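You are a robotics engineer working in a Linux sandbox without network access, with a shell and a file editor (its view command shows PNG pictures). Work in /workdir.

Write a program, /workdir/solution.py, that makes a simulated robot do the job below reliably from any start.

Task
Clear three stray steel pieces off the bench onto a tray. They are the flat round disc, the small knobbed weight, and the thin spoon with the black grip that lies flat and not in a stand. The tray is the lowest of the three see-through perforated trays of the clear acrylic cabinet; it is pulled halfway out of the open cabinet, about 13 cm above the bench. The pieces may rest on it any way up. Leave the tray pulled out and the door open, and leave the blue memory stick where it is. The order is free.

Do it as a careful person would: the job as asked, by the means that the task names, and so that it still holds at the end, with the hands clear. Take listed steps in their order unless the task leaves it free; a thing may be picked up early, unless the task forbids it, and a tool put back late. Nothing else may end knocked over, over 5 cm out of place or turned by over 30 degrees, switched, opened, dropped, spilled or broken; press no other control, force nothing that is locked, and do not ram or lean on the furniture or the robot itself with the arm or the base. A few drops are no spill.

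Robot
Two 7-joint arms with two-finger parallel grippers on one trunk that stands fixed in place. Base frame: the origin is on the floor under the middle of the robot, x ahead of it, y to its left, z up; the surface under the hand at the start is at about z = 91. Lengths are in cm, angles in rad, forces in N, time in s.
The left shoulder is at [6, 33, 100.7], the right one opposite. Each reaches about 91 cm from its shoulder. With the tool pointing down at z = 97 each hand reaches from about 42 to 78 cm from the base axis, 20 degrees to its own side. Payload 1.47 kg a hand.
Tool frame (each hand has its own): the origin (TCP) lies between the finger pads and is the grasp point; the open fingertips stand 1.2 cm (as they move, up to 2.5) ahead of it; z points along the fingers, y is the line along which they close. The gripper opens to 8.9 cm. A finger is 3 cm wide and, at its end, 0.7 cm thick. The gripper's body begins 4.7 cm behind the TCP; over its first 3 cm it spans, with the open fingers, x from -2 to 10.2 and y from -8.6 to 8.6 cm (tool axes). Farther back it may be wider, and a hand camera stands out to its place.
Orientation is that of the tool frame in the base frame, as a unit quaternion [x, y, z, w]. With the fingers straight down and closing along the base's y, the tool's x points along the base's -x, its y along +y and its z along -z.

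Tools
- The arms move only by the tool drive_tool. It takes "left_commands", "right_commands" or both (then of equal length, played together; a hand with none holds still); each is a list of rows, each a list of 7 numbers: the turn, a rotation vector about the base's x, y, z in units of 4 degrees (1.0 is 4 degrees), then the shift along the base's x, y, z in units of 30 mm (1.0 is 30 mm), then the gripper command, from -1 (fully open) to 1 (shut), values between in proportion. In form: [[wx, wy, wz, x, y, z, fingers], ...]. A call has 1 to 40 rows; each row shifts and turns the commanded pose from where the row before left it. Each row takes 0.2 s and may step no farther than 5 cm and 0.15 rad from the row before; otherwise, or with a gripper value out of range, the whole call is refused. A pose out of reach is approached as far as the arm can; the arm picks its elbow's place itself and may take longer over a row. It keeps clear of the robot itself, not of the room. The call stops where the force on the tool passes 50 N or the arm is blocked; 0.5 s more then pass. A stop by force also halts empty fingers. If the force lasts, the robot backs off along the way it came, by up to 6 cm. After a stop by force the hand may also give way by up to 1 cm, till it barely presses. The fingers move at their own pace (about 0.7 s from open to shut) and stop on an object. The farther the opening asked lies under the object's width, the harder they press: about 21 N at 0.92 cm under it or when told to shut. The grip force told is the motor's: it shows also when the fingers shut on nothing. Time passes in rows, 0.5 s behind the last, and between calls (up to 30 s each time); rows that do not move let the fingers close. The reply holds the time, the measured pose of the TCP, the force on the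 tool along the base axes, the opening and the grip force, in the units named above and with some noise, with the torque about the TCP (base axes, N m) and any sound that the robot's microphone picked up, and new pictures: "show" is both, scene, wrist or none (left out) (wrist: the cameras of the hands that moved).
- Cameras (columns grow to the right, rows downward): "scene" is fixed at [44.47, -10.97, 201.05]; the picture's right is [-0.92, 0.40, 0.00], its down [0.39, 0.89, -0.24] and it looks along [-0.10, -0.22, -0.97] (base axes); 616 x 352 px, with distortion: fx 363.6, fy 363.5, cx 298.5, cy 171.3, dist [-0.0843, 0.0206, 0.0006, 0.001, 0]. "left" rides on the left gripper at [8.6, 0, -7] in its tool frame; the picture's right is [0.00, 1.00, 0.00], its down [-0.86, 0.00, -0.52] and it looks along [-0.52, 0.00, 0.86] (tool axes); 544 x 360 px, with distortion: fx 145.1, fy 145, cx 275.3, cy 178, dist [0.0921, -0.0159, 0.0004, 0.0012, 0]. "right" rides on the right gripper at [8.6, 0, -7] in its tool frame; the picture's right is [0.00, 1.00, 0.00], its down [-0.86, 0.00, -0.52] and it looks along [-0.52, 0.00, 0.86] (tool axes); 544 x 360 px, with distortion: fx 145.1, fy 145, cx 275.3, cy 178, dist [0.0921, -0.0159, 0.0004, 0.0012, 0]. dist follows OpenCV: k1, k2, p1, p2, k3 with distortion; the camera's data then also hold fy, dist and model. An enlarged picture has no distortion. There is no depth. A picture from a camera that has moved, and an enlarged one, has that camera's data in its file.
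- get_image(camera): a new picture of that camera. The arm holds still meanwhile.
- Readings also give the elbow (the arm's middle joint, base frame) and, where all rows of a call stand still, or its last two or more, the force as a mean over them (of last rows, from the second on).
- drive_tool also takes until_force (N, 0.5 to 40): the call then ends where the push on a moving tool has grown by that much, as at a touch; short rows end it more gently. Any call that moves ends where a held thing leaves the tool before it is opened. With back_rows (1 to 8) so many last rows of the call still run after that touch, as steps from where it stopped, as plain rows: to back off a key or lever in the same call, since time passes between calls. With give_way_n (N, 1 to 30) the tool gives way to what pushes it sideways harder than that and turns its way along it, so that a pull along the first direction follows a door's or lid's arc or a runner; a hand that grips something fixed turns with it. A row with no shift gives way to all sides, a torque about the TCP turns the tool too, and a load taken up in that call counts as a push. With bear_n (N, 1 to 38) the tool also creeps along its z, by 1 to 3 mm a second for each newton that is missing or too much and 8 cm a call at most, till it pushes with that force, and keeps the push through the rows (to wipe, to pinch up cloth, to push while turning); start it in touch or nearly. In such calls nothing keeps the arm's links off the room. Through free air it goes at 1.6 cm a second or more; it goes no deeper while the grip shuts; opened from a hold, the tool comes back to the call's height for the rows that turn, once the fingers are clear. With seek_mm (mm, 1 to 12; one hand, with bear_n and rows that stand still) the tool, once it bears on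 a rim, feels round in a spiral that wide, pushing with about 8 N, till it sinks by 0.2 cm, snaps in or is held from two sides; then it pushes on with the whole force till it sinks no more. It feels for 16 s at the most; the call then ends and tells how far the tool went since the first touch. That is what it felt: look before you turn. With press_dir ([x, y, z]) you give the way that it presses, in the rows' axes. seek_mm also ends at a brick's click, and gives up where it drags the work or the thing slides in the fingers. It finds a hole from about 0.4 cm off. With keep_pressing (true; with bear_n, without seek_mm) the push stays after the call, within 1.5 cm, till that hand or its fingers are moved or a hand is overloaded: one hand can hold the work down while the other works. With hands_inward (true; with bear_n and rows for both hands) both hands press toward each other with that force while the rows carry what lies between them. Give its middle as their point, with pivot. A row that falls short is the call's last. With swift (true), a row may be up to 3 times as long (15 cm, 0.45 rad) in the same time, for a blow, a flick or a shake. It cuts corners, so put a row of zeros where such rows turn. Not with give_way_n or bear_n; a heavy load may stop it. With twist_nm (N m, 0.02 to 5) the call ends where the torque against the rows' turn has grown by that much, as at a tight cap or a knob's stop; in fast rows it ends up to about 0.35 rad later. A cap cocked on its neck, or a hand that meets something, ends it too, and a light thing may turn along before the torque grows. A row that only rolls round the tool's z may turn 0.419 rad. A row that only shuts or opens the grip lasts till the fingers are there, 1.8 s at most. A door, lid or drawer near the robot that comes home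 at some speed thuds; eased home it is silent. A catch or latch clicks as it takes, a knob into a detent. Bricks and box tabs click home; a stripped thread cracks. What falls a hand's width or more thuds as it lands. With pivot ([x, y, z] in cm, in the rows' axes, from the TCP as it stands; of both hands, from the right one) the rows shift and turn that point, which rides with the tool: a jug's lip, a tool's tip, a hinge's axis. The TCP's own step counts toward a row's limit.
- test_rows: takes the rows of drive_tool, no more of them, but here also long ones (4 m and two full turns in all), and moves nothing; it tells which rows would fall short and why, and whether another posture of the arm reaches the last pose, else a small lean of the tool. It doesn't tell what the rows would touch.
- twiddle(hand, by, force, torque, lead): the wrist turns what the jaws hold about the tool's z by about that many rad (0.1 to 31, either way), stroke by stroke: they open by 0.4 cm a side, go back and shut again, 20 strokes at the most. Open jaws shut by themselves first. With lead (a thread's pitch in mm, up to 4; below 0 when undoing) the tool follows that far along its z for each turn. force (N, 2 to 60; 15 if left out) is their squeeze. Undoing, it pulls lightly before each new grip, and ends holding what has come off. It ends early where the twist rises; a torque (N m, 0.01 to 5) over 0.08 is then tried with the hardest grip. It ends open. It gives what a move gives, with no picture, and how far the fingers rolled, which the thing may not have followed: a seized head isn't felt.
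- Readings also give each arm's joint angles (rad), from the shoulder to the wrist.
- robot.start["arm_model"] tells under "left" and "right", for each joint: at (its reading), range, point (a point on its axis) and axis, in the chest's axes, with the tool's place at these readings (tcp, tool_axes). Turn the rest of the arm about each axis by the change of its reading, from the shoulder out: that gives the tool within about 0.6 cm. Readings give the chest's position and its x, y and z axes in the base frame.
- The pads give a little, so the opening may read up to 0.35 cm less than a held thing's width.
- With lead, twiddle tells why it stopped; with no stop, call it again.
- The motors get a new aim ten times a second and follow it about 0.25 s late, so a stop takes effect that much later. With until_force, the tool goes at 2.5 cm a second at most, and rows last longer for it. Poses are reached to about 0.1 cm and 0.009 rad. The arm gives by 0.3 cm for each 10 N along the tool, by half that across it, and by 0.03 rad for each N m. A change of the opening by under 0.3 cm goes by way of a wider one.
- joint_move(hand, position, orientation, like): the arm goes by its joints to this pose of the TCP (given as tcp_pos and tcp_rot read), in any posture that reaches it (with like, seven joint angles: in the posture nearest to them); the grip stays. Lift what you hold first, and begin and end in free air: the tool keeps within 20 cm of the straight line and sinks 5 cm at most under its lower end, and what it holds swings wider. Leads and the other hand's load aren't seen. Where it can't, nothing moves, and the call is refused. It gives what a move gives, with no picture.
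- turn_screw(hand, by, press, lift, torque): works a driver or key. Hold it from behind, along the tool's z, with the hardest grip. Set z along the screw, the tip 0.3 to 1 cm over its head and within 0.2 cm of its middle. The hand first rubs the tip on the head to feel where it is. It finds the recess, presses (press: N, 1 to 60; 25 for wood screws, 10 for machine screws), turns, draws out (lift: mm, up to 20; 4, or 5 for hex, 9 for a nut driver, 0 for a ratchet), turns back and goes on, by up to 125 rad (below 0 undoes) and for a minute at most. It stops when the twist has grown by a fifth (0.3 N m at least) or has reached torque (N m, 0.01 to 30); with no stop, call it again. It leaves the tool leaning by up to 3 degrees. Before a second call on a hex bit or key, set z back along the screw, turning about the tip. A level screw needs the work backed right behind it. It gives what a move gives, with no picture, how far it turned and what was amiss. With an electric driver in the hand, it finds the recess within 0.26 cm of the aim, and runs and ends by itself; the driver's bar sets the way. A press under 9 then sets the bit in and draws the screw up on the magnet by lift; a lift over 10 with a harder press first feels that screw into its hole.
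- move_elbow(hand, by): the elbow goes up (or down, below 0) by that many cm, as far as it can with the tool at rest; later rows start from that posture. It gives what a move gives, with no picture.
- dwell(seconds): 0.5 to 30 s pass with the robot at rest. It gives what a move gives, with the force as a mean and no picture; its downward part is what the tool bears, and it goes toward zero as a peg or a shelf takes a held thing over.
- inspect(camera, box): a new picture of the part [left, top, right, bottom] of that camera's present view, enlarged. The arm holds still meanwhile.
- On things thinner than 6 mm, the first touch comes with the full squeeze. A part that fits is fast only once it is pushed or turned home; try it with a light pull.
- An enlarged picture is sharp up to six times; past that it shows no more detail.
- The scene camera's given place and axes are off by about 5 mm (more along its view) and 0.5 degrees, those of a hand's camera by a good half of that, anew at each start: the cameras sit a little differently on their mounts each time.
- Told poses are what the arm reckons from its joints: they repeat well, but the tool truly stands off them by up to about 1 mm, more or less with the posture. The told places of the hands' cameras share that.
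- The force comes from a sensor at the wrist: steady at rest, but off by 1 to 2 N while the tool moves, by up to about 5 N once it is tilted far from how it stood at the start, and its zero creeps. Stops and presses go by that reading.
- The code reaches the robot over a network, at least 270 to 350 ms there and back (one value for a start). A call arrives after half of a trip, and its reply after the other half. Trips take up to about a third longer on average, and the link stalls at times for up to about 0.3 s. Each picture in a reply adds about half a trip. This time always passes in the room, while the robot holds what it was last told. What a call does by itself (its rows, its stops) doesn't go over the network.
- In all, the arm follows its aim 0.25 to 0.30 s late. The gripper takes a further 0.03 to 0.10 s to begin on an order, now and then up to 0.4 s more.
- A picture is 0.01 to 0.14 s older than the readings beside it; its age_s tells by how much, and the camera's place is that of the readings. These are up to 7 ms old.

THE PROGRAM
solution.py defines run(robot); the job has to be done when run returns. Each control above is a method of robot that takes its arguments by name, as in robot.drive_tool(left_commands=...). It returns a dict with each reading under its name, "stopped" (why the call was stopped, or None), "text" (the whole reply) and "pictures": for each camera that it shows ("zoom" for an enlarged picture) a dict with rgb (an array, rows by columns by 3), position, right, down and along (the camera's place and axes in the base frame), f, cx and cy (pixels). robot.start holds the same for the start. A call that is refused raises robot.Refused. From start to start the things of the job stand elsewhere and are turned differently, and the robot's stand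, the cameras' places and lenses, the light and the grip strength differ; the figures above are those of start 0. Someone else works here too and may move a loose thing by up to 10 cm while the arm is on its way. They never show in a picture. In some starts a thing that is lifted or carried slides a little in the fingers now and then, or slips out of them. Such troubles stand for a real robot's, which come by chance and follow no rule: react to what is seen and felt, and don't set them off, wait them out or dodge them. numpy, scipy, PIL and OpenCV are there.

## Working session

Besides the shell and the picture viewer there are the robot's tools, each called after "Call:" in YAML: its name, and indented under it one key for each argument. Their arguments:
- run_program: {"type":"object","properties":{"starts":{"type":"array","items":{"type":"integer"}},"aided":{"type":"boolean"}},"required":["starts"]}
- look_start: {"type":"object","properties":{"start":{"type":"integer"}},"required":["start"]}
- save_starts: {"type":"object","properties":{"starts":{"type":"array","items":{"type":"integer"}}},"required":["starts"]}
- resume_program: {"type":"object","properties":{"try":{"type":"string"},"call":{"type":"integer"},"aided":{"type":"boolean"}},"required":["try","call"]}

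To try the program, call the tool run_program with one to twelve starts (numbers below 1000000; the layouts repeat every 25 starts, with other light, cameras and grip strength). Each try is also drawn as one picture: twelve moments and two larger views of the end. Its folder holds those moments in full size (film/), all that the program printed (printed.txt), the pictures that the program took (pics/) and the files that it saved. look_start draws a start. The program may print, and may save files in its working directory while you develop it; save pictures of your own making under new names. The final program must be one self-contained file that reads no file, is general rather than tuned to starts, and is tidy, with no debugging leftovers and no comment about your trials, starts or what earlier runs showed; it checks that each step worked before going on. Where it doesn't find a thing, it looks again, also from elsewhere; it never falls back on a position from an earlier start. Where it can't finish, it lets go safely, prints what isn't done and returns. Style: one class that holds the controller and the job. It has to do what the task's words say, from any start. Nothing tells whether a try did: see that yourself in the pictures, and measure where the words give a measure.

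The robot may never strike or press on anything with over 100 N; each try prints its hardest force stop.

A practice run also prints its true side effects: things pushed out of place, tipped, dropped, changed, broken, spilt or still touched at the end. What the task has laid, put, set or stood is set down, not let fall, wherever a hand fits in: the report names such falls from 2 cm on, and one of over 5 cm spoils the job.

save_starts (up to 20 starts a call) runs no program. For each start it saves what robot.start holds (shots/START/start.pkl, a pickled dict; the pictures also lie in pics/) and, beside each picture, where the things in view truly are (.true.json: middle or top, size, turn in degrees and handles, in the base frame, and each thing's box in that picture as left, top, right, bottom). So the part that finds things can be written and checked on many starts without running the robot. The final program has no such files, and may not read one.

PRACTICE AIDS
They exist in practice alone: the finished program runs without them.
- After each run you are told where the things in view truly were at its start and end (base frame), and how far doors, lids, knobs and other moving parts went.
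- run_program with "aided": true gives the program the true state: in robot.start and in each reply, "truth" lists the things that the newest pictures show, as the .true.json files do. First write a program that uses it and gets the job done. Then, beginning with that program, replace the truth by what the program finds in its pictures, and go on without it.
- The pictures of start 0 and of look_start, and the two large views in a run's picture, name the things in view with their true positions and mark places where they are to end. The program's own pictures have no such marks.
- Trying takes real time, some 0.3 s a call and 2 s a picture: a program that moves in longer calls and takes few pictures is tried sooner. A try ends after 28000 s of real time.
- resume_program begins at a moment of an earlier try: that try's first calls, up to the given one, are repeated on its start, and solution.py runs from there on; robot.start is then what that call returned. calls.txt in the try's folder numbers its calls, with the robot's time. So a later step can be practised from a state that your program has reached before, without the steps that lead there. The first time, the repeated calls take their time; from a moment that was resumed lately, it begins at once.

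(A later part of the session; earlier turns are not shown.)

View /tmp/a.png

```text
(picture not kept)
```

```bash
cd /workdir/dev && wc -l p*.py && cat p1_head.py
```

```text
  427 p1_head.py
  188 p2_arm.py
  544 p3_job.py
   96 p9_dev.py
   24 plan1.py
   30 plan2.py
 1309 total
"""Clear a steel disc, a knobbed weight and a spoon off the bench onto the pulled-out tray.

Lengths are in cm and angles in rad.  The tray frame has its origin on the floor under the
middle of the tray's front edge, x into the cabinet and y to the left.  A pose of a tool is
its TCP, its heading (where the hand camera stands out to) and its tilt (above 0 the
fingers lean toward the heading, with the camera on top), so the pads always stand upright.
"""
from functools import cache, partial
from itertools import combinations, product
from types import SimpleNamespace as Record

import cv2
import numpy as np
from scipy.sparse.csgraph import dijkstra
from scipy.spatial.distance import cdist
from scipy.spatial.transform import Rotation

HANDS = ("left", "right")
OTHER = {"left": "right", "right": "left"}
PIECES = ("spoon", "disc", "weight")
UP = np.array([0.0, 0.0, 1.0])
LEVEL = 1 - UP

# The furniture, in the tray frame.
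BENCH_Z = 91.0
TRAY_Z = BENCH_Z + 13.2
TRAY_HALF_WIDTH = 17.7
TRAY_THICKNESS = 0.4
HOLE_RADIUS = 0.55
HOLES = np.array([(x, y + 5.8 * k, TRAY_Z - TRAY_THICKNESS / 2)
                  for x, y in ((4.2, -9.65), (10.62, -12.55)) for k in range(5)])
CABINET_FRONT = 16.2
CABINET_TOP = BENCH_Z + 51.0
CABINET_FEET = np.array([(18.2, -16.5, BENCH_Z + 0.5), (18.2, 16.5, BENCH_Z + 0.5)])
DOOR_FOOT = np.array([(14.6, -19.0, BENCH_Z + 0.5), (-21.4, -25.35, BENCH_Z + 0.5)])
SOLIDS = {
    "tray": ((0, -TRAY_HALF_WIDTH, TRAY_Z - TRAY_THICKNESS), (CABINET_FRONT, TRAY_HALF_WIDTH, TRAY_Z)),
    "tray lip": ((0, -16.2, TRAY_Z - 2), (0.7, 16.2, TRAY_Z)),
    "cabinet below the tray": ((CABINET_FRONT, -19, BENCH_Z), (55, 19, TRAY_Z)),
    "cabinet above the tray": ((CABINET_FRONT, -19, TRAY_Z + 9), (55, 19, CABINET_TOP)),
    "cabinet left side": ((CABINET_FRONT, 17, BENCH_Z), (55, 19, CABINET_TOP)),
    "cabinet right side": ((CABINET_FRONT, -45, BENCH_Z), (55, -17, CABINET_TOP)),
    "pillar": ((-23, -70, 0), (90, -43, 250)),
    "back of the bench": ((28, 19, BENCH_Z), (90, 150, BENCH_Z + 25)),
    "balance": ((1, 57, BENCH_Z), (28, 72, BENCH_Z + 10)),
    "balance shield": ((0, 70, BENCH_Z), (28, 150, BENCH_Z + 40)),
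}
SEARCH_AREA = ((-32, -24), (27, 72))
FREE_TRAY_AREA = ((2.6, -14.8), (24, 14.8))
TRAY_SPOTS = list(product((5.3, 7.4, 9.5, 11.7, 13.9), np.arange(-12, 13.1, 2.5), [TRAY_Z]))
LANES = {"spoon": 12.0, "disc": 4.0, "weight": -3.5}  # side by side, away from the door
# What a hand camera is aimed at to see the tray, and then the bench, and the tilt that is best for it.
LOOKOUTS = (((8, 1, TRAY_Z), 0.35), ((-8, 32, BENCH_Z + 10), 0.35), ((0, 4, BENCH_Z + 3), 1.0),
            ((-16, -2, BENCH_Z + 10), 0.35), ((12, 36, BENCH_Z + 8), 0.6), ((-16, 52, BENCH_Z + 10), 0.35))

# The pieces.  Each is a list of convex parts: "round" ones about z, as (height, radius)
# pairs, and "block" ones, as two corners.  The first part is the one to grip.
PARTS = {
    "disc": [("round", ((-0.4, 2.5), (0.4, 2.5)))],
    "weight": [("round", ((-1.4, 1.08), (1.3, 1.08))),
               ("round", ((2.05, 0.62), (2.3, 0.77), (2.58, 0.62)))],
    "spoon": [("block", ((-0.5, -1.6, -1.4), (1.2, 1.6, 1.4))),
              ("block", ((-1.2, -1.6, -1.0), (-0.5, 1.6, 1.0))),
              ("block", ((1.2, -0.14, -0.14), (11.2, 0.14, 0.14)))],
}
RIM_POINTS = 32
# The ways a piece can rest, as its turn from the above (a rotation vector in quarter turns).
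RESTS = {
    "disc": {"flat": (0, 0, 0)},
    "weight": {"upright": (0, 0, 0), "lying": (0, 1, 0)},
    "spoon": {"flat": (0, 0, 0), "on edge": (1, 0, 0)},
}
# How clearly its outline must show for a piece to be worth a closer look, and to count as seen.
LEAST_SCORE = 0.3
SURE_SCORE = 0.45

# The robot.
FULL_OPENING = 8.88
PAD_HALF_WIDTH = 1.5
FINGER_SPHERES = 32
UPPER_SPHERES = 10
STRETCHED_ELBOW = 0.55
JOINT_LEVERS = np.array([55, 55, 40, 45, 25, 30, 11])  # about how far a turn of each joint moves the arm
TRUNK = np.array([(-5.0, 0.0, z, 4.5) for z in range(76, 150, 5)] + [(-5.0, y, 150.0, 9.0) for y in (-7, 0, 7)])

# The handling.
TILTS = np.radians([-52, -45, -30, -15, 0, 15, 30, 45, 55, 63, 70, 75])
HEADINGS = np.radians(np.arange(-180, 180, 15))
FINGER_ROOM = 2.8  # by so much the fingers open wider than a piece
APPROACH = 9.0  # the straight way along the fingers to a piece
LIFT = 0.7  # the straight way up that comes before drawing back
HOVER = 3.0  # a carried piece's height above the tray
ROUNDS = 3

TOP_VIEW_SCALE = 10  # pixels per cm


def unit(vectors):
    return vectors / np.maximum(np.linalg.norm(vectors, axis=-1, keepdims=True), 1e-9)


def wrap(angle):
    return (angle + np.pi) % (2 * np.pi) - np.pi


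def bearing(angle):
    """The level unit vector(s) in that direction."""
    return np.stack([np.cos(angle), np.sin(angle), np.zeros_like(angle, dtype=float)], -1)


def about_z(angle):
    """The matrix (or matrices) of a turn about the vertical."""
    ahead = bearing(angle)
    return np.stack([ahead, bearing(angle + np.pi / 2), np.broadcast_to(UP, ahead.shape)], -1)


def tip_length(opening):
    """How far the fingertips stand ahead of the TCP: they swing on 5.5 cm links."""
    return np.sqrt(5.5 ** 2 - (opening / 2 - 0.9) ** 2) - 2.97


def project(view, points):
    """Pixels (column, row) of points in a picture."""
    rays = np.asarray(points) - view["position"]
    depth = np.maximum(rays @ view["along"], 1e-3)
    x, y = rays @ view["right"] / depth, rays @ view["down"] / depth
    if "dist" in view:
        k1, k2, p1, p2, k3 = view["dist"]
        r2 = np.minimum(x * x + y * y, 5.0)
        gain = 1 + r2 * (k1 + r2 * (k2 + r2 * k3))
        x, y = (x * gain + 2 * p1 * x * y + p2 * (r2 + 2 * x * x),
                y * gain + 2 * p2 * x * y + p1 * (r2 + 2 * y * y))
    return np.stack([view["cx"] + view["f"] * x, view["cy"] + view.get("fy", view["f"]) * y], -1)


def sample(image, pixels):
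    """Values of an image between its pixels; 0 outside it."""
    values = cv2.remap(image, pixels.reshape(len(pixels), -1, 2).astype(np.float32), None, cv2.INTER_LINEAR)
    return values.reshape(pixels.shape[:-1] + image.shape[2:])


def blur(image, sigma):
    return cv2.GaussianBlur(image, (0, 0), sigma)


def grey(view):
    if "grey" not in view:
        view["grey"] = view["rgb"].astype(np.float32).mean(axis=2)
    return view["grey"]


def edge_energy(view):
    """The squared gradient of the log brightness, without soft shading: its size, and a vector at twice its angle."""
    if "energy" not in view:
        image = np.log(grey(view) + 15)
        image = blur(image, 0.7) - blur(image, 4)
        x, y = (view.get("clear", 1) * cv2.Scharr(image, -1, *order) / 32 for order in ((1, 0), (0, 1)))
        view["energy"] = x * x + y * y, np.dstack([x * x - y * y, 2 * x * y])
    return view["energy"]


def edge_field(view, sigma):
    """Edges as doubled-angle vectors, near 1 in size for all that stand out of the grain."""
    if ("edges", sigma) not in view:
        size, vectors = edge_energy(view)
        grain = max(9 * float(np.percentile(np.r_[0, size[size > 1e-12][::7]], 40)), 0.01 ** 2)
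        view["edges", sigma] = blur(vectors / (blur(size, 1) + grain)[..., None], sigma)
    return view["edges", sigma]


def peaks(image, area, spacing, count):
    """Pixels (column, row) of the highest local maxima within an area."""
    rows, columns = np.nonzero(area & (image == cv2.dilate(image, np.ones((spacing, spacing)))))
    best = np.argsort(-image[rows, columns])[:count]
    return np.column_stack([columns[best], rows[best]])


def on_level(view, pixels, z):
    """Where the rays through pixels of an undistorted picture meet the height z."""
    offsets = (np.asarray(pixels, float) - (view["cx"], view["cy"])) / view["f"]
    rays = view["along"] + offsets[..., :1] * view["right"] + offsets[..., 1:] * view["down"]
    return view["position"] + rays * (z - view["position"][2]) / np.minimum(rays[..., 2:], -0.05)


def ring_response(view, radius):
    """How well a circle of that many pixels' radius is drawn round each pixel."""
    half = int(radius) + 3
    rows, columns = np.mgrid[-half:half + 1, -half:half + 1]
    ring = np.exp(-(np.hypot(rows, columns) - radius) ** 2)
    kernel = ring / ring.sum() * np.exp(2j * np.arctan2(rows, columns))
    field = edge_field(view, 0.8)
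    return cv2.filter2D(field[..., 0], -1, kernel.real) + cv2.filter2D(field[..., 1], -1, kernel.imag)


# An outline is an array (n, 2, 3): points on a thing's edges, and the edges' directions there.

def line_outline(start, end, count):
    start, end = np.asarray(start, float), np.asarray(end, float)
    points = start + (np.arange(count)[:, None] + 0.5) / count * (end - start)
    return np.stack([points, np.broadcast_to(unit(end - start), points.shape)], 1)


def circle_outline(centre, radius, count, axis=UP):
    first = unit(np.cross(axis, UP if abs(axis[2]) < 0.9 else (1.0, 0.0, 0.0)))
    angles = np.arange(count)[:, None] * 2 * np.pi / count
    spokes = np.cos(angles) * first + np.sin(angles) * np.cross(axis, first)
    return np.stack([centre + radius * spokes, np.cross(axis, spokes)], 1)


def placed(outline, origin, yaw):
    """An outline turned about the vertical and then shifted."""
    return outline @ about_z(yaw).T + np.array([origin, np.zeros(3)])


def tray_outline(origin, yaw):
    z, half = TRAY_Z - TRAY_THICKNESS / 2, TRAY_HALF_WIDTH
    parts = [circle_outline(hole, HOLE_RADIUS, 10) for hole in HOLES]
    parts += [line_outline((0, side, z), (CABINET_FRONT - 3, side, z), 25) for side in (-half, half)]
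    parts += [circle_outline(foot, 0.8, 15) for foot in CABINET_FEET]
    parts += [line_outline((0, -half, z), (0, half, z), 50), line_outline(*DOOR_FOOT, 30)]
    return placed(np.concatenate(parts), origin, yaw)


def finger_outline(opening):
    """The pads' edges that the hand camera sees against the background, in the tool frame."""
    tip, x, lines = tip_length(opening) - 0.15, PAD_HALF_WIDTH + 0.1, []
    for side in (-1, 1):
        inner, outer = side * (opening / 2 + 0.07), side * (opening / 2 + 0.69)
        lines += [line_outline((x, inner, tip - 0.1), (x, outer, tip - 0.1), 10),
                  line_outline((x - 0.4, inner, tip), (0.4 - x, inner, tip), 20),
                  line_outline((-x, inner, tip - 0.4), (-x, inner, tip - 3.5), 12),
                  line_outline((x, outer, tip - 0.3), (x, outer, tip - 1.4), 12)]
    return np.concatenate(lines)


@cache
def piece_parts(kind, rest):
    """The corners of each part of a piece that rests that way on z = 0."""
    parts = []
    for form, numbers in PARTS[kind]:
        if form == "round":
            parts.append(np.concatenate([circle_outline(z * UP, r, RIM_POINTS)[:, 0] for z, r in numbers]))
        else:
            parts.append(np.array(list(product(*zip(*numbers)))))
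    parts = [Rotation.from_rotvec(np.multiply(RESTS[kind][rest], np.pi / 2)).apply(p) for p in parts]
    return [p - min(q[:, 2].min() for q in parts) * UP for p in parts]


def piece_points(piece):
    """Points spread over a piece, where it is."""
    parts = [part[::max(len(part) // 16, 1)] for part in piece_parts(piece.kind, piece.rest)]
    spines = [np.linspace(part.min(axis=0), part.max(axis=0), 7) for part in parts if np.ptp(part[:, 0]) > 6]
    return np.concatenate(parts + spines) @ about_z(piece.yaw).T + piece.origin


def is_round(kind, rest):
    """Whether a piece looks the same however it is turned about the vertical."""
    return kind != "spoon" and rest != "lying"


def piece_outline(kind, rest, eye, origin, yaw):
    """The silhouettes of a piece's parts, and the rims of their round ends, as far as eye sees them."""
    parts = [part @ about_z(yaw).T + origin for part in piece_parts(kind, rest)]
    sight = unit(origin - eye)
    across = np.linalg.svd(sight[None])[2][1:].T * np.linalg.norm(origin - eye)

    def flat(points):
        return ((points - eye) @ across / ((points - eye) @ sight)[:, None]).astype(np.float32)

    hulls = [part[cv2.convexHull(flat(part), returnPoints=False)[:, 0]] for part in parts]
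    depths = [part.mean(axis=0) @ sight for part in parts]
    outlines = []
    for (form, _), part, hull, depth in zip(PARTS[kind], parts, hulls, depths):
        rims = [part[:RIM_POINTS], part[-RIM_POINTS:]] if form == "round" else []
        covers = [flat(other) for other, far in zip(hulls, depths) if other is not hull and (far < depth or not rims)]
        for loop in [hull] + [rim for rim in rims if rim.mean(axis=0) @ sight < depth]:
            loop = np.vstack([loop, loop[0]])
            run_up = np.r_[0, np.cumsum(np.linalg.norm(np.diff(flat(loop), axis=0), axis=1))]
            count = int(np.clip(5 * run_up[-1], 12, 48))
            marks = (np.arange(count) + 0.5) * run_up[-1] / count
            points = np.column_stack([np.interp(marks, run_up, c) for c in loop.T])
            outline = np.stack([points, unit(np.diff(loop, axis=0))[np.searchsorted(run_up, marks) - 1]], 1)
            for cover in covers:
                inward = unit(np.roll(cover, -1, axis=0) - cover) @ ((0, 1), (-1, 0))
                outline = outline[((flat(outline[:, 0])[:, None] - cover) * inward).sum(axis=2).min(axis=1) < 0.02]
            outlines.append(outline)
    return np.concatenate(outlines)


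def outline_support(view, outline, shifts, sigma):
    """How clearly (-1 to 1) an outline's edges show, for each of some shifts."""
    points = outline[:, 0] + np.reshape(shifts, (-1, 1, 3))
    pixels = project(view, points)
    x, y = unit(project(view, points[0] + 0.01 * outline[:, 1]) - pixels[0]).T
    return np.einsum("spk,kp->sp", sample(edge_field(view, sigma), pixels), [y * y - x * x, -2 * x * y]).mean(axis=1)


def fit_outline(view, outline_at, origin, yaw, reach, swing=0.0):
    """Shift (level, by up to reach) and turn (by up to swing) an outline onto a picture's edges."""
    points = outline_at(origin, yaw)[:, 0]
    pixel = np.linalg.norm(points.mean(axis=0) - view["position"]) / view["f"]
    lever = np.linalg.norm((points - origin)[:, :2], axis=1).max()
    stride = 2.0 ** np.ceil(np.log2(max(reach / pixel / 14, swing * lever / pixel / 20, 1.0)))
    while True:
        step = stride * pixel
        ticks = step * np.arange(-np.ceil(reach / step), np.ceil(reach / step) + 1)
        shifts = np.array([(x, y, 0.0) for x in ticks for y in ticks])
        turns = np.ceil(swing * lever / step)
        yaws = yaw + step / lever * np.arange(-turns, turns + 1)
        scores = np.array([outline_support(view, outline_at(origin, a), shifts, max(0.6 * stride, 0.8)) for a in yaws])
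        row, column = np.unravel_index(scores.argmax(), scores.shape)
        origin, yaw = origin + shifts[column], yaws[row]
        if stride <= 0.5:
            return Record(score=float(scores.max()), origin=origin, yaw=yaw)
        reach, swing, stride = 1.4 * step, min(swing, 0.9 * step / lever), stride / 2


def top_view(whole, tiles, centre, span):
    """Join enlarged pictures from one place into one that looks straight down on the level round a centre."""
    position = whole["position"]
    height, width = tiles[0]["rgb"].shape[:2]
    view = dict(position=position, right=np.array([1.0, 0, 0]), down=np.array([0, -1.0, 0]), along=-UP,
                f=TOP_VIEW_SCALE * (position[2] - centre[2]), cx=0.0, cy=0.0, level=centre[2])
    view["cx"], view["cy"] = span * TOP_VIEW_SCALE - project(view, centre)
    ticks = np.arange(2 * span * TOP_VIEW_SCALE)
    view["ground"] = ground = on_level(view, np.stack(np.meshgrid(ticks, ticks), -1), centre[2])
    plain = sample(grey(whole), project(whole, ground[::4, ::4]))
    total, weights = np.zeros(ground.shape, np.float32), np.zeros(ground.shape[:2], np.float32)
    for tile in tiles:
        pixels = project(dict(tile, position=position), ground)
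        weight = np.clip(np.minimum(pixels - 1, (width - 2, height - 2) - pixels), 0, 40).prod(axis=-1)
        patch = sample(tile["rgb"].astype(np.float32), pixels)
        shared = (weight[::4, ::4] > 0) & (plain > 0)
        if shared.any():
            exposure = np.percentile(plain[shared], 75) / np.percentile(patch[::4, ::4][shared].mean(axis=1), 75)
            total += patch * (exposure * weight)[..., None]
            weights += weight
    view["rgb"] = total / np.maximum(weights, 1e-6)[..., None]
    view["clear"] = cv2.erode(weights, np.ones((9, 9))) > 0
    return view


def covered_by(view, spheres):
    """The pixels of a top view that look at any of the spheres."""
    rays = unit(view["ground"][::3, ::3] - view["position"]).astype(np.float32)
    covered = np.zeros(rays.shape[:2], np.uint8)
    for *centre, radius in spheres:
        sight = np.float32(centre - view["position"])
        if sight @ sight > radius ** 2:
            covered |= rays @ sight > np.sqrt(sight @ sight - radius ** 2)
    return cv2.resize(covered, view["clear"].shape, interpolation=cv2.INTER_NEAREST) > 0


def camera_error(view, tcp, tool, opening):
    """How far a hand camera sits off its told place, in the tool frame, judged by the fingers in view."""
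    view = dict(view, grey=np.minimum(grey(view), 90))
    outline = finger_outline(opening) @ tool.T + np.array([tcp, np.zeros(3)])
    shift = np.zeros(3)
    for step, count in ((0.2, 5), (0.08, 3), (0.03, 3)):
        shifts = shift + step * np.array(list(product(range(-count, count + 1), repeat=3)))
        scores = outline_support(view, outline, shifts, max(0.8, 7 * step))
        shift = shifts[scores.argmax()]
    return -shift @ tool if scores.max() > 0.6 else np.zeros(3)


def find_tray(view):
    """The best match of the tray in a top view, starting from the pattern of its holes."""
    response = ring_response(view, HOLE_RADIUS * TOP_VIEW_SCALE)
    yaws = np.radians(np.arange(-100.0, 100.0))
    patterns = HOLES * LEVEL @ about_z(yaws).mT
    origins = on_level(view, peaks(response, view["clear"], 15, 60), HOLES[0, 2])[:, None, None] - patterns
    holes = project(view, origins[..., None, :] + patterns[:, None])
    scores = sample(cv2.dilate(response, np.ones((5, 5))), holes).mean(axis=-1)
    fits = []
    for _ in range(20):
        best = np.unravel_index(scores.argmax(), scores.shape)
        fits.append(fit_outline(view, tray_outline, origins[best] * LEVEL, yaws[best[1]], 0.5, 0.02))
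        scores[np.linalg.norm(origins - origins[best], axis=-1) < 1.5] = -1
    return max(fits, key=lambda fit: fit.score)


def piece_cue(view, kind):
    """A map of a top view that reaches about 1 at what is round, dark or glittering like that piece."""
    if kind == "disc":
        height = view["position"][2] - view["level"]
        return ring_response(view, 2.45 * TOP_VIEW_SCALE * height / (height - 0.7)) / 0.4
    if kind == "spoon":
        around = cv2.morphologyEx(blur(grey(view), 2), cv2.MORPH_CLOSE, np.ones((7 * TOP_VIEW_SCALE,) * 2))
        return blur(view["clear"] * (1 - (grey(view) + 15) / (around + 15)), 0.7 * TOP_VIEW_SCALE) / 0.45
    size, vectors = (blur(image, 2.5) for image in edge_energy(view))
    glitter = blur(np.sqrt(np.maximum(size - np.linalg.norm(vectors, axis=2), 0)), 0.5 * TOP_VIEW_SCALE)
    return (glitter - blur(glitter, 1.5 * TOP_VIEW_SCALE)) / 0.03


def fit_piece(view, kind, rest, origin, yaw, reach, swing):
    outline_at = partial(piece_outline, kind, rest, view["position"])
    piece = fit_outline(view, outline_at, origin, yaw, reach, 0.0 if is_round(kind, rest) else swing)
    piece.kind, piece.rest = kind, rest
    return piece


def find_pieces(view, kind, area):
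    """The likeliest places of a piece within an area of a top view."""
    cue, found = piece_cue(view, kind), []
    for column, row in peaks(cue, area & (cue > 0.5), 25, 5):
        fits = []
        for rest in RESTS[kind]:
            middle = max(0.7, 0.65 * np.concatenate(piece_parts(kind, rest))[:, 2].max())
            origin = on_level(view, (column, row), view["level"] + middle) - middle * UP
            yaws = [0.0] if is_round(kind, rest) else np.arange(4) * np.pi / 2
            fits += [fit_piece(view, kind, rest, origin, yaw, 1.2, np.pi / 4) for yaw in yaws]
        found.append(max(fits, key=lambda fit: fit.score))
        found[-1].cue, found[-1].fits = float(cue[row, column]), fits
    return found


def find_stick(view, area):
    """Points over the blue memory stick and its plug, or None."""
    red, green, blue = np.moveaxis(blur(view["rgb"], 1.5), 2, 0)
    coloured = area & (blue > 1.35 * red + 10) & (blue > 1.05 * green)
    for contour in cv2.findContours(coloured.astype(np.uint8), cv2.RETR_EXTERNAL, cv2.CHAIN_APPROX_SIMPLE)[0]:
        if 6 < cv2.contourArea(contour) / TOP_VIEW_SCALE ** 2 < 25:
            centre, sides, angle = cv2.minAreaRect(contour)
            along = bearing(np.radians(90 * (sides[1] > sides[0]) - angle))
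            corners = np.array(list(product(np.linspace(-4, 4, 5), (-1.1, 1.1), (-0.6, 0.6))))
            return on_level(view, centre, BENCH_Z + 0.6) + corners @ [along, np.cross(UP, along), UP]
    return None
```

```bash
cd /workdir/dev && cat p2_arm.py
```

```text
def tool_axes(poses):
    """The tool's axes at a pose, as the columns of a matrix (or of several)."""
    heading, tilt = poses[..., 3], poses[..., 4]
    ahead, cos, sin = bearing(heading), np.cos(tilt)[..., None], np.sin(tilt)[..., None]
    return np.stack([cos * ahead + sin * UP, bearing(heading - np.pi / 2), sin * ahead - cos * UP], -1)


def pose_of(tcp, axes):
    heading, tilt = np.arctan2(axes[..., 0, 1], -axes[..., 1, 1]), np.arctan2(axes[..., 2, 0], -axes[..., 2, 2])
    return np.concatenate([tcp, np.stack([heading, tilt], -1)], -1)


def shifted(poses, up=0.0, back=0.0):
    """Poses raised, and drawn back along the fingers."""
    poses = np.array(poses)
    poses[..., :3] += np.multiply.outer(up, UP) - back * tool_axes(poses)[..., 2]
    return poses


def arm_model(start, hand):
    model, chest = start["arm_model"][hand], np.array(start["chest axes"])
    axes = unit(np.array(model["axis"]) @ chest)
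    points = np.vstack([model["point"], model["tcp"]]) @ chest + start["chest position"]
    column = as_spheres(points[0] + np.outer((-21, -14, -7, 0), UP), 8.0)
    return Record(at=np.array(model["at"]), range=np.array(model["range"]), axes=axes, sense=np.sign(axes[0, 2]),
                  cross=np.cross(np.eye(3), axes[:, None]), links=np.diff(points, axis=0), shoulder=points[0],
                  tool=(np.array(model["tool_axes"]) @ chest).T, column=column)


def forward(arm, angles):
    """The TCP, the tool's axes and each joint's point and axis, for postures (n, 7)."""
    angles = np.atleast_2d(angles) - arm.at
    sin, versine = np.sin(angles)[..., None, None], (1 - np.cos(angles))[..., None, None]
    turns = np.eye(3) + sin * arm.cross + versine * (arm.cross @ arm.cross)
    for joint in range(1, 7):
        turns[:, joint] = turns[:, joint - 1] @ turns[:, joint]
    links = np.einsum("njab,jb->nja", turns, arm.links)
    ends = arm.shoulder + np.cumsum(links, axis=1)
    return Record(tcp=ends[:, 6], tool=turns[:, 6] @ arm.tool, points=ends - links,
                  axes=np.einsum("njab,jb->nja", turns, arm.axes))


def inverse(arm, angles, poses, steps, ease=1.0):
    """Move postures to poses by the least joint motion, as the robot does; also tells the misses."""
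    angles, tcp, tool = np.array(angles, float), poses[:, :3], tool_axes(poses)
    for _ in range(steps):
        now = forward(arm, angles)
        miss = np.hstack([tcp - now.tcp, 30 * Rotation.from_matrix(tool @ now.tool.mT).as_rotvec()])
        jacobian = np.concatenate([np.cross(now.axes, now.tcp[:, None] - now.points), 30 * now.axes], -1)
        eased = jacobian.mT * ease
        move = (eased.mT @ np.linalg.solve(eased @ jacobian + 0.5 * np.eye(6), miss[..., None]))[..., 0]
        angles += move / np.maximum(1, np.abs(move).max(axis=1, keepdims=True) / 0.3)
    return angles, np.linalg.norm(miss, axis=1)


def joint_room(arm, angles):
    """How far each posture is from a joint's end or from a stretched elbow."""
    room = np.minimum(angles - arm.range[:, 0], arm.range[:, 1] - angles).min(axis=-1)
    return np.minimum(room, angles[..., 3] - STRETCHED_ELBOW)


def plain_postures(arm, poses):
    """Elbow-up postures for poses (n), and their joint room; below 0 where there is none."""
    fingers = tool_axes(poses)[..., 2]
    wrist = poses[:, :3] - 25 * fingers - arm.shoulder
    azimuth = np.arctan2(wrist[:, 1], wrist[:, 0])
    lean = np.arcsin(np.sum(fingers * bearing(azimuth), axis=1))
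    seeds = np.tile([0.0, -0.3, 0.0, 1.6, 0.0, 1.8, 0.0], (len(poses), 1))
    seeds[:, 0], seeds[:, 5], seeds[:, 6] = arm.sense * azimuth, 1.8 - lean, arm.sense * (azimuth - poses[:, 3])
    angles, miss = inverse(arm, seeds, poses, 18, ease=(1, 1, 0.03, 1, 1, 1, 1))
    angles = wrap(angles)
    return angles, np.where(miss < 0.05, joint_room(arm, angles), -1.0)


# Bodies are arrays (..., 4) of spheres: x, y, z and radius.

@cache
def hand_spheres(opening):
    """The hand in the tool frame; the first FINGER_SPHERES are its fingers."""
    tip, half = tip_length(opening), opening / 2
    one_side = [(x, half + 0.35, tip - z, 0.45) for x in (-1.2, 0, 1.2) for z in (0.35, 1.6, 2.8, 4.0)]
    one_side += [(x, half + 0.65, tip - z, 0.75) for x in (-0.6, 0.6) for z in (1.5, 3.0)]
    one_side += [(x, half + 1.0, tip - 4.6, 1.0) for x in (-0.7, 0.7)]
    one_side += [(0, half + 2.5, tip - 6.0, 1.4), (0, half + 3.9, tip - 7.4, 1.0)]
    one_side += [(x, y, -5.7, 1.2) for x in (-1.0, 1.0) for y in (0.8, 2.4, 4.0)]
    for z in (-7.0, -8.5, -10.0, -12.0, -14.0):
        radius = np.interp(z, (-14.5, -4.7), (3.9, 2.1))
        one_side += [(0, share * (5.5 - radius), z, radius) for share in (0.33, 1.0)]
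    one_side += [(0, 4.3, -16.3, 1.3), (-5.1, 1.2, -8.45, 0.5), (-5.1, 1.2, -11.4, 0.5)]
    one_side += [(x, 0.9, z, 0.6) for x, z in ((9.38, -7.0), (10.3, -8.36), (7.98, -7.83), (8.92, -9.2))]
    spheres = [(x, side * y, z, r) for x, y, z, r in one_side for side in (-1, 1)]
    spheres += [(0, 0, z, 4.1) for z in (-16.5, -19.5, -22.5, -25.5)]
    return np.array(spheres + [(-3.7, 0, -9.9, 1.85), (6.0, 0, -10.3, 1.2), (9.15, 0, -8.1, 1.4)])


def as_spheres(points, radius):
    return np.concatenate([points, np.broadcast_to(radius, points.shape[:-1] + (1,))], -1)


def moved(spheres, origins, axes):
    """A body at poses (...): (..., spheres, 4)."""
    return as_spheres(spheres[..., :3] @ axes.mT + origins[..., None, :], spheres[..., 3:])


def lowest(spheres):
    return (spheres[..., 2] - spheres[..., 3]).min(axis=-1)


def arm_spheres(arm, angles):
    """The links in postures (n): (n, spheres, 4).  The first UPPER_SPHERES reach to the elbow."""
    now = forward(arm, angles)
    shoulder, upper, elbow, wrist = (now.points[:, k] for k in (1, 2, 3, 4))
    back = -arm.sense * now.axes[:, 4]
    spheres = [(shoulder + share * (upper - shoulder), 5.5) for share in (0.45, 0.65)]
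    joints = [(0.77 * shoulder + 0.23 * upper, 1), (elbow, 3),
              (0.5 * elbow + 0.35 * upper + 0.15 * shoulder, 3), ((elbow + wrist + 23 * back) / 2, 3)]
    spheres += [(point + side * now.axes[:, joint], 5.5) for point, joint in joints for side in (-4, 4)]
    spheres += [(wrist + length * back, 5.0) for length in (23, 18, 13)]
    spheres += [(wrist + length * back + side * now.axes[:, 5], 4.8) for length in (6, 0) for side in (-3, 3)]
    return np.stack([as_spheres(centres, radius) for centres, radius in spheres], 1)


def whole_arm_spheres(arm, angles, opening=FULL_OPENING):
    now = forward(arm, angles)
    return np.concatenate([arm_spheres(arm, angles), moved(hand_spheres(opening), now.tcp, now.tool)], 1)


def box(origin, yaw, low, high):
    """An upright box between two corners of a turned frame: centre, half sizes and yaw."""
    low, high = np.asarray(low, float), np.asarray(high, float)
    return np.r_[origin + about_z(yaw) @ (low + high) / 2, (high - low) / 2, yaw]


def box_round(points):
    """The smallest upright box round some points."""
    (x, y), (length, width), angle = cv2.minAreaRect(points[:, :2].astype(np.float32))
    low, high = points[:, 2].min(), points[:, 2].max()
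    return np.array([x, y, (low + high) / 2, length / 2, width / 2, (high - low) / 2, np.radians(angle)])


def clearance(spheres, boxes):
    """The least gap between each body (..., spheres, 4) and any of the boxes."""
    gap = np.full(spheres.shape[:-2], np.inf)
    for item in boxes:
        beyond = np.abs((spheres[..., :3] - item[:3]) @ about_z(item[6])) - item[3:6]
        distance = np.sqrt(np.einsum("...i,...i", *[np.maximum(beyond, 0)] * 2))
        gap = np.minimum(gap, (distance - spheres[..., 3]).min(axis=-1))
    return gap


def separation(spheres, others):
    """The least gap between each body (..., spheres, 4) and one other body."""
    distance = cdist(spheres[..., :3].reshape(-1, 3), others[:, :3]) - others[:, 3]
    return (distance.min(axis=1).reshape(spheres.shape[:-1]) - spheres[..., 3]).min(axis=-1)


def shortfall(value, least, wanted):
    """A cost that is 0 from the wanted value up, 1 at the least value and endless below that."""
    return np.where(value < least, np.inf, (np.maximum(wanted - value, 0) / (wanted - least)) ** 2)


def grip_width(piece):
    return np.ptp(piece_parts(piece.kind, piece.rest)[0][:, 1])


def grasp_poses(piece):
    """Poses at which the pads hold a piece as low as the hand's body allows."""
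    width, top = grip_width(piece), piece_parts(piece.kind, piece.rest)[0][:, 2].max()
    pad = np.array(list(product(np.linspace(-1, 1, 16) * PAD_HALF_WIDTH, [0], tip_length(width) - np.arange(12) / 5)))
    headings = HEADINGS if is_round(piece.kind, piece.rest) else wrap(piece.yaw + np.array([0, np.pi]))
    poses = []
    for tilt in TILTS:
        axes = tool_axes(np.array([0, 0, 0, 0, tilt]))
        ahead, _, above = axes @ pad.T
        body = moved(hand_spheres(width)[FINGER_SPHERES:], np.zeros(3), axes)
        height = max(0.12 * top - above.min(), 0.4 - lowest(body))
        if height + above.min() < 0.65 * top:
            offset = ahead[height + above < top].mean()
            poses += [(*(piece.origin + height * UP - offset * bearing(a)), a, tilt) for a in headings]
    return np.array(poses)


def carrying_way(grasp, drop):
    """The corners of the way from a grasp to above a place: up, back, up and across."""
    out = shifted(grasp, LIFT, APPROACH)
    return np.array([shifted(grasp, LIFT), out, shifted(out, drop[2] + HOVER - out[2]), shifted(drop, HOVER)])
```

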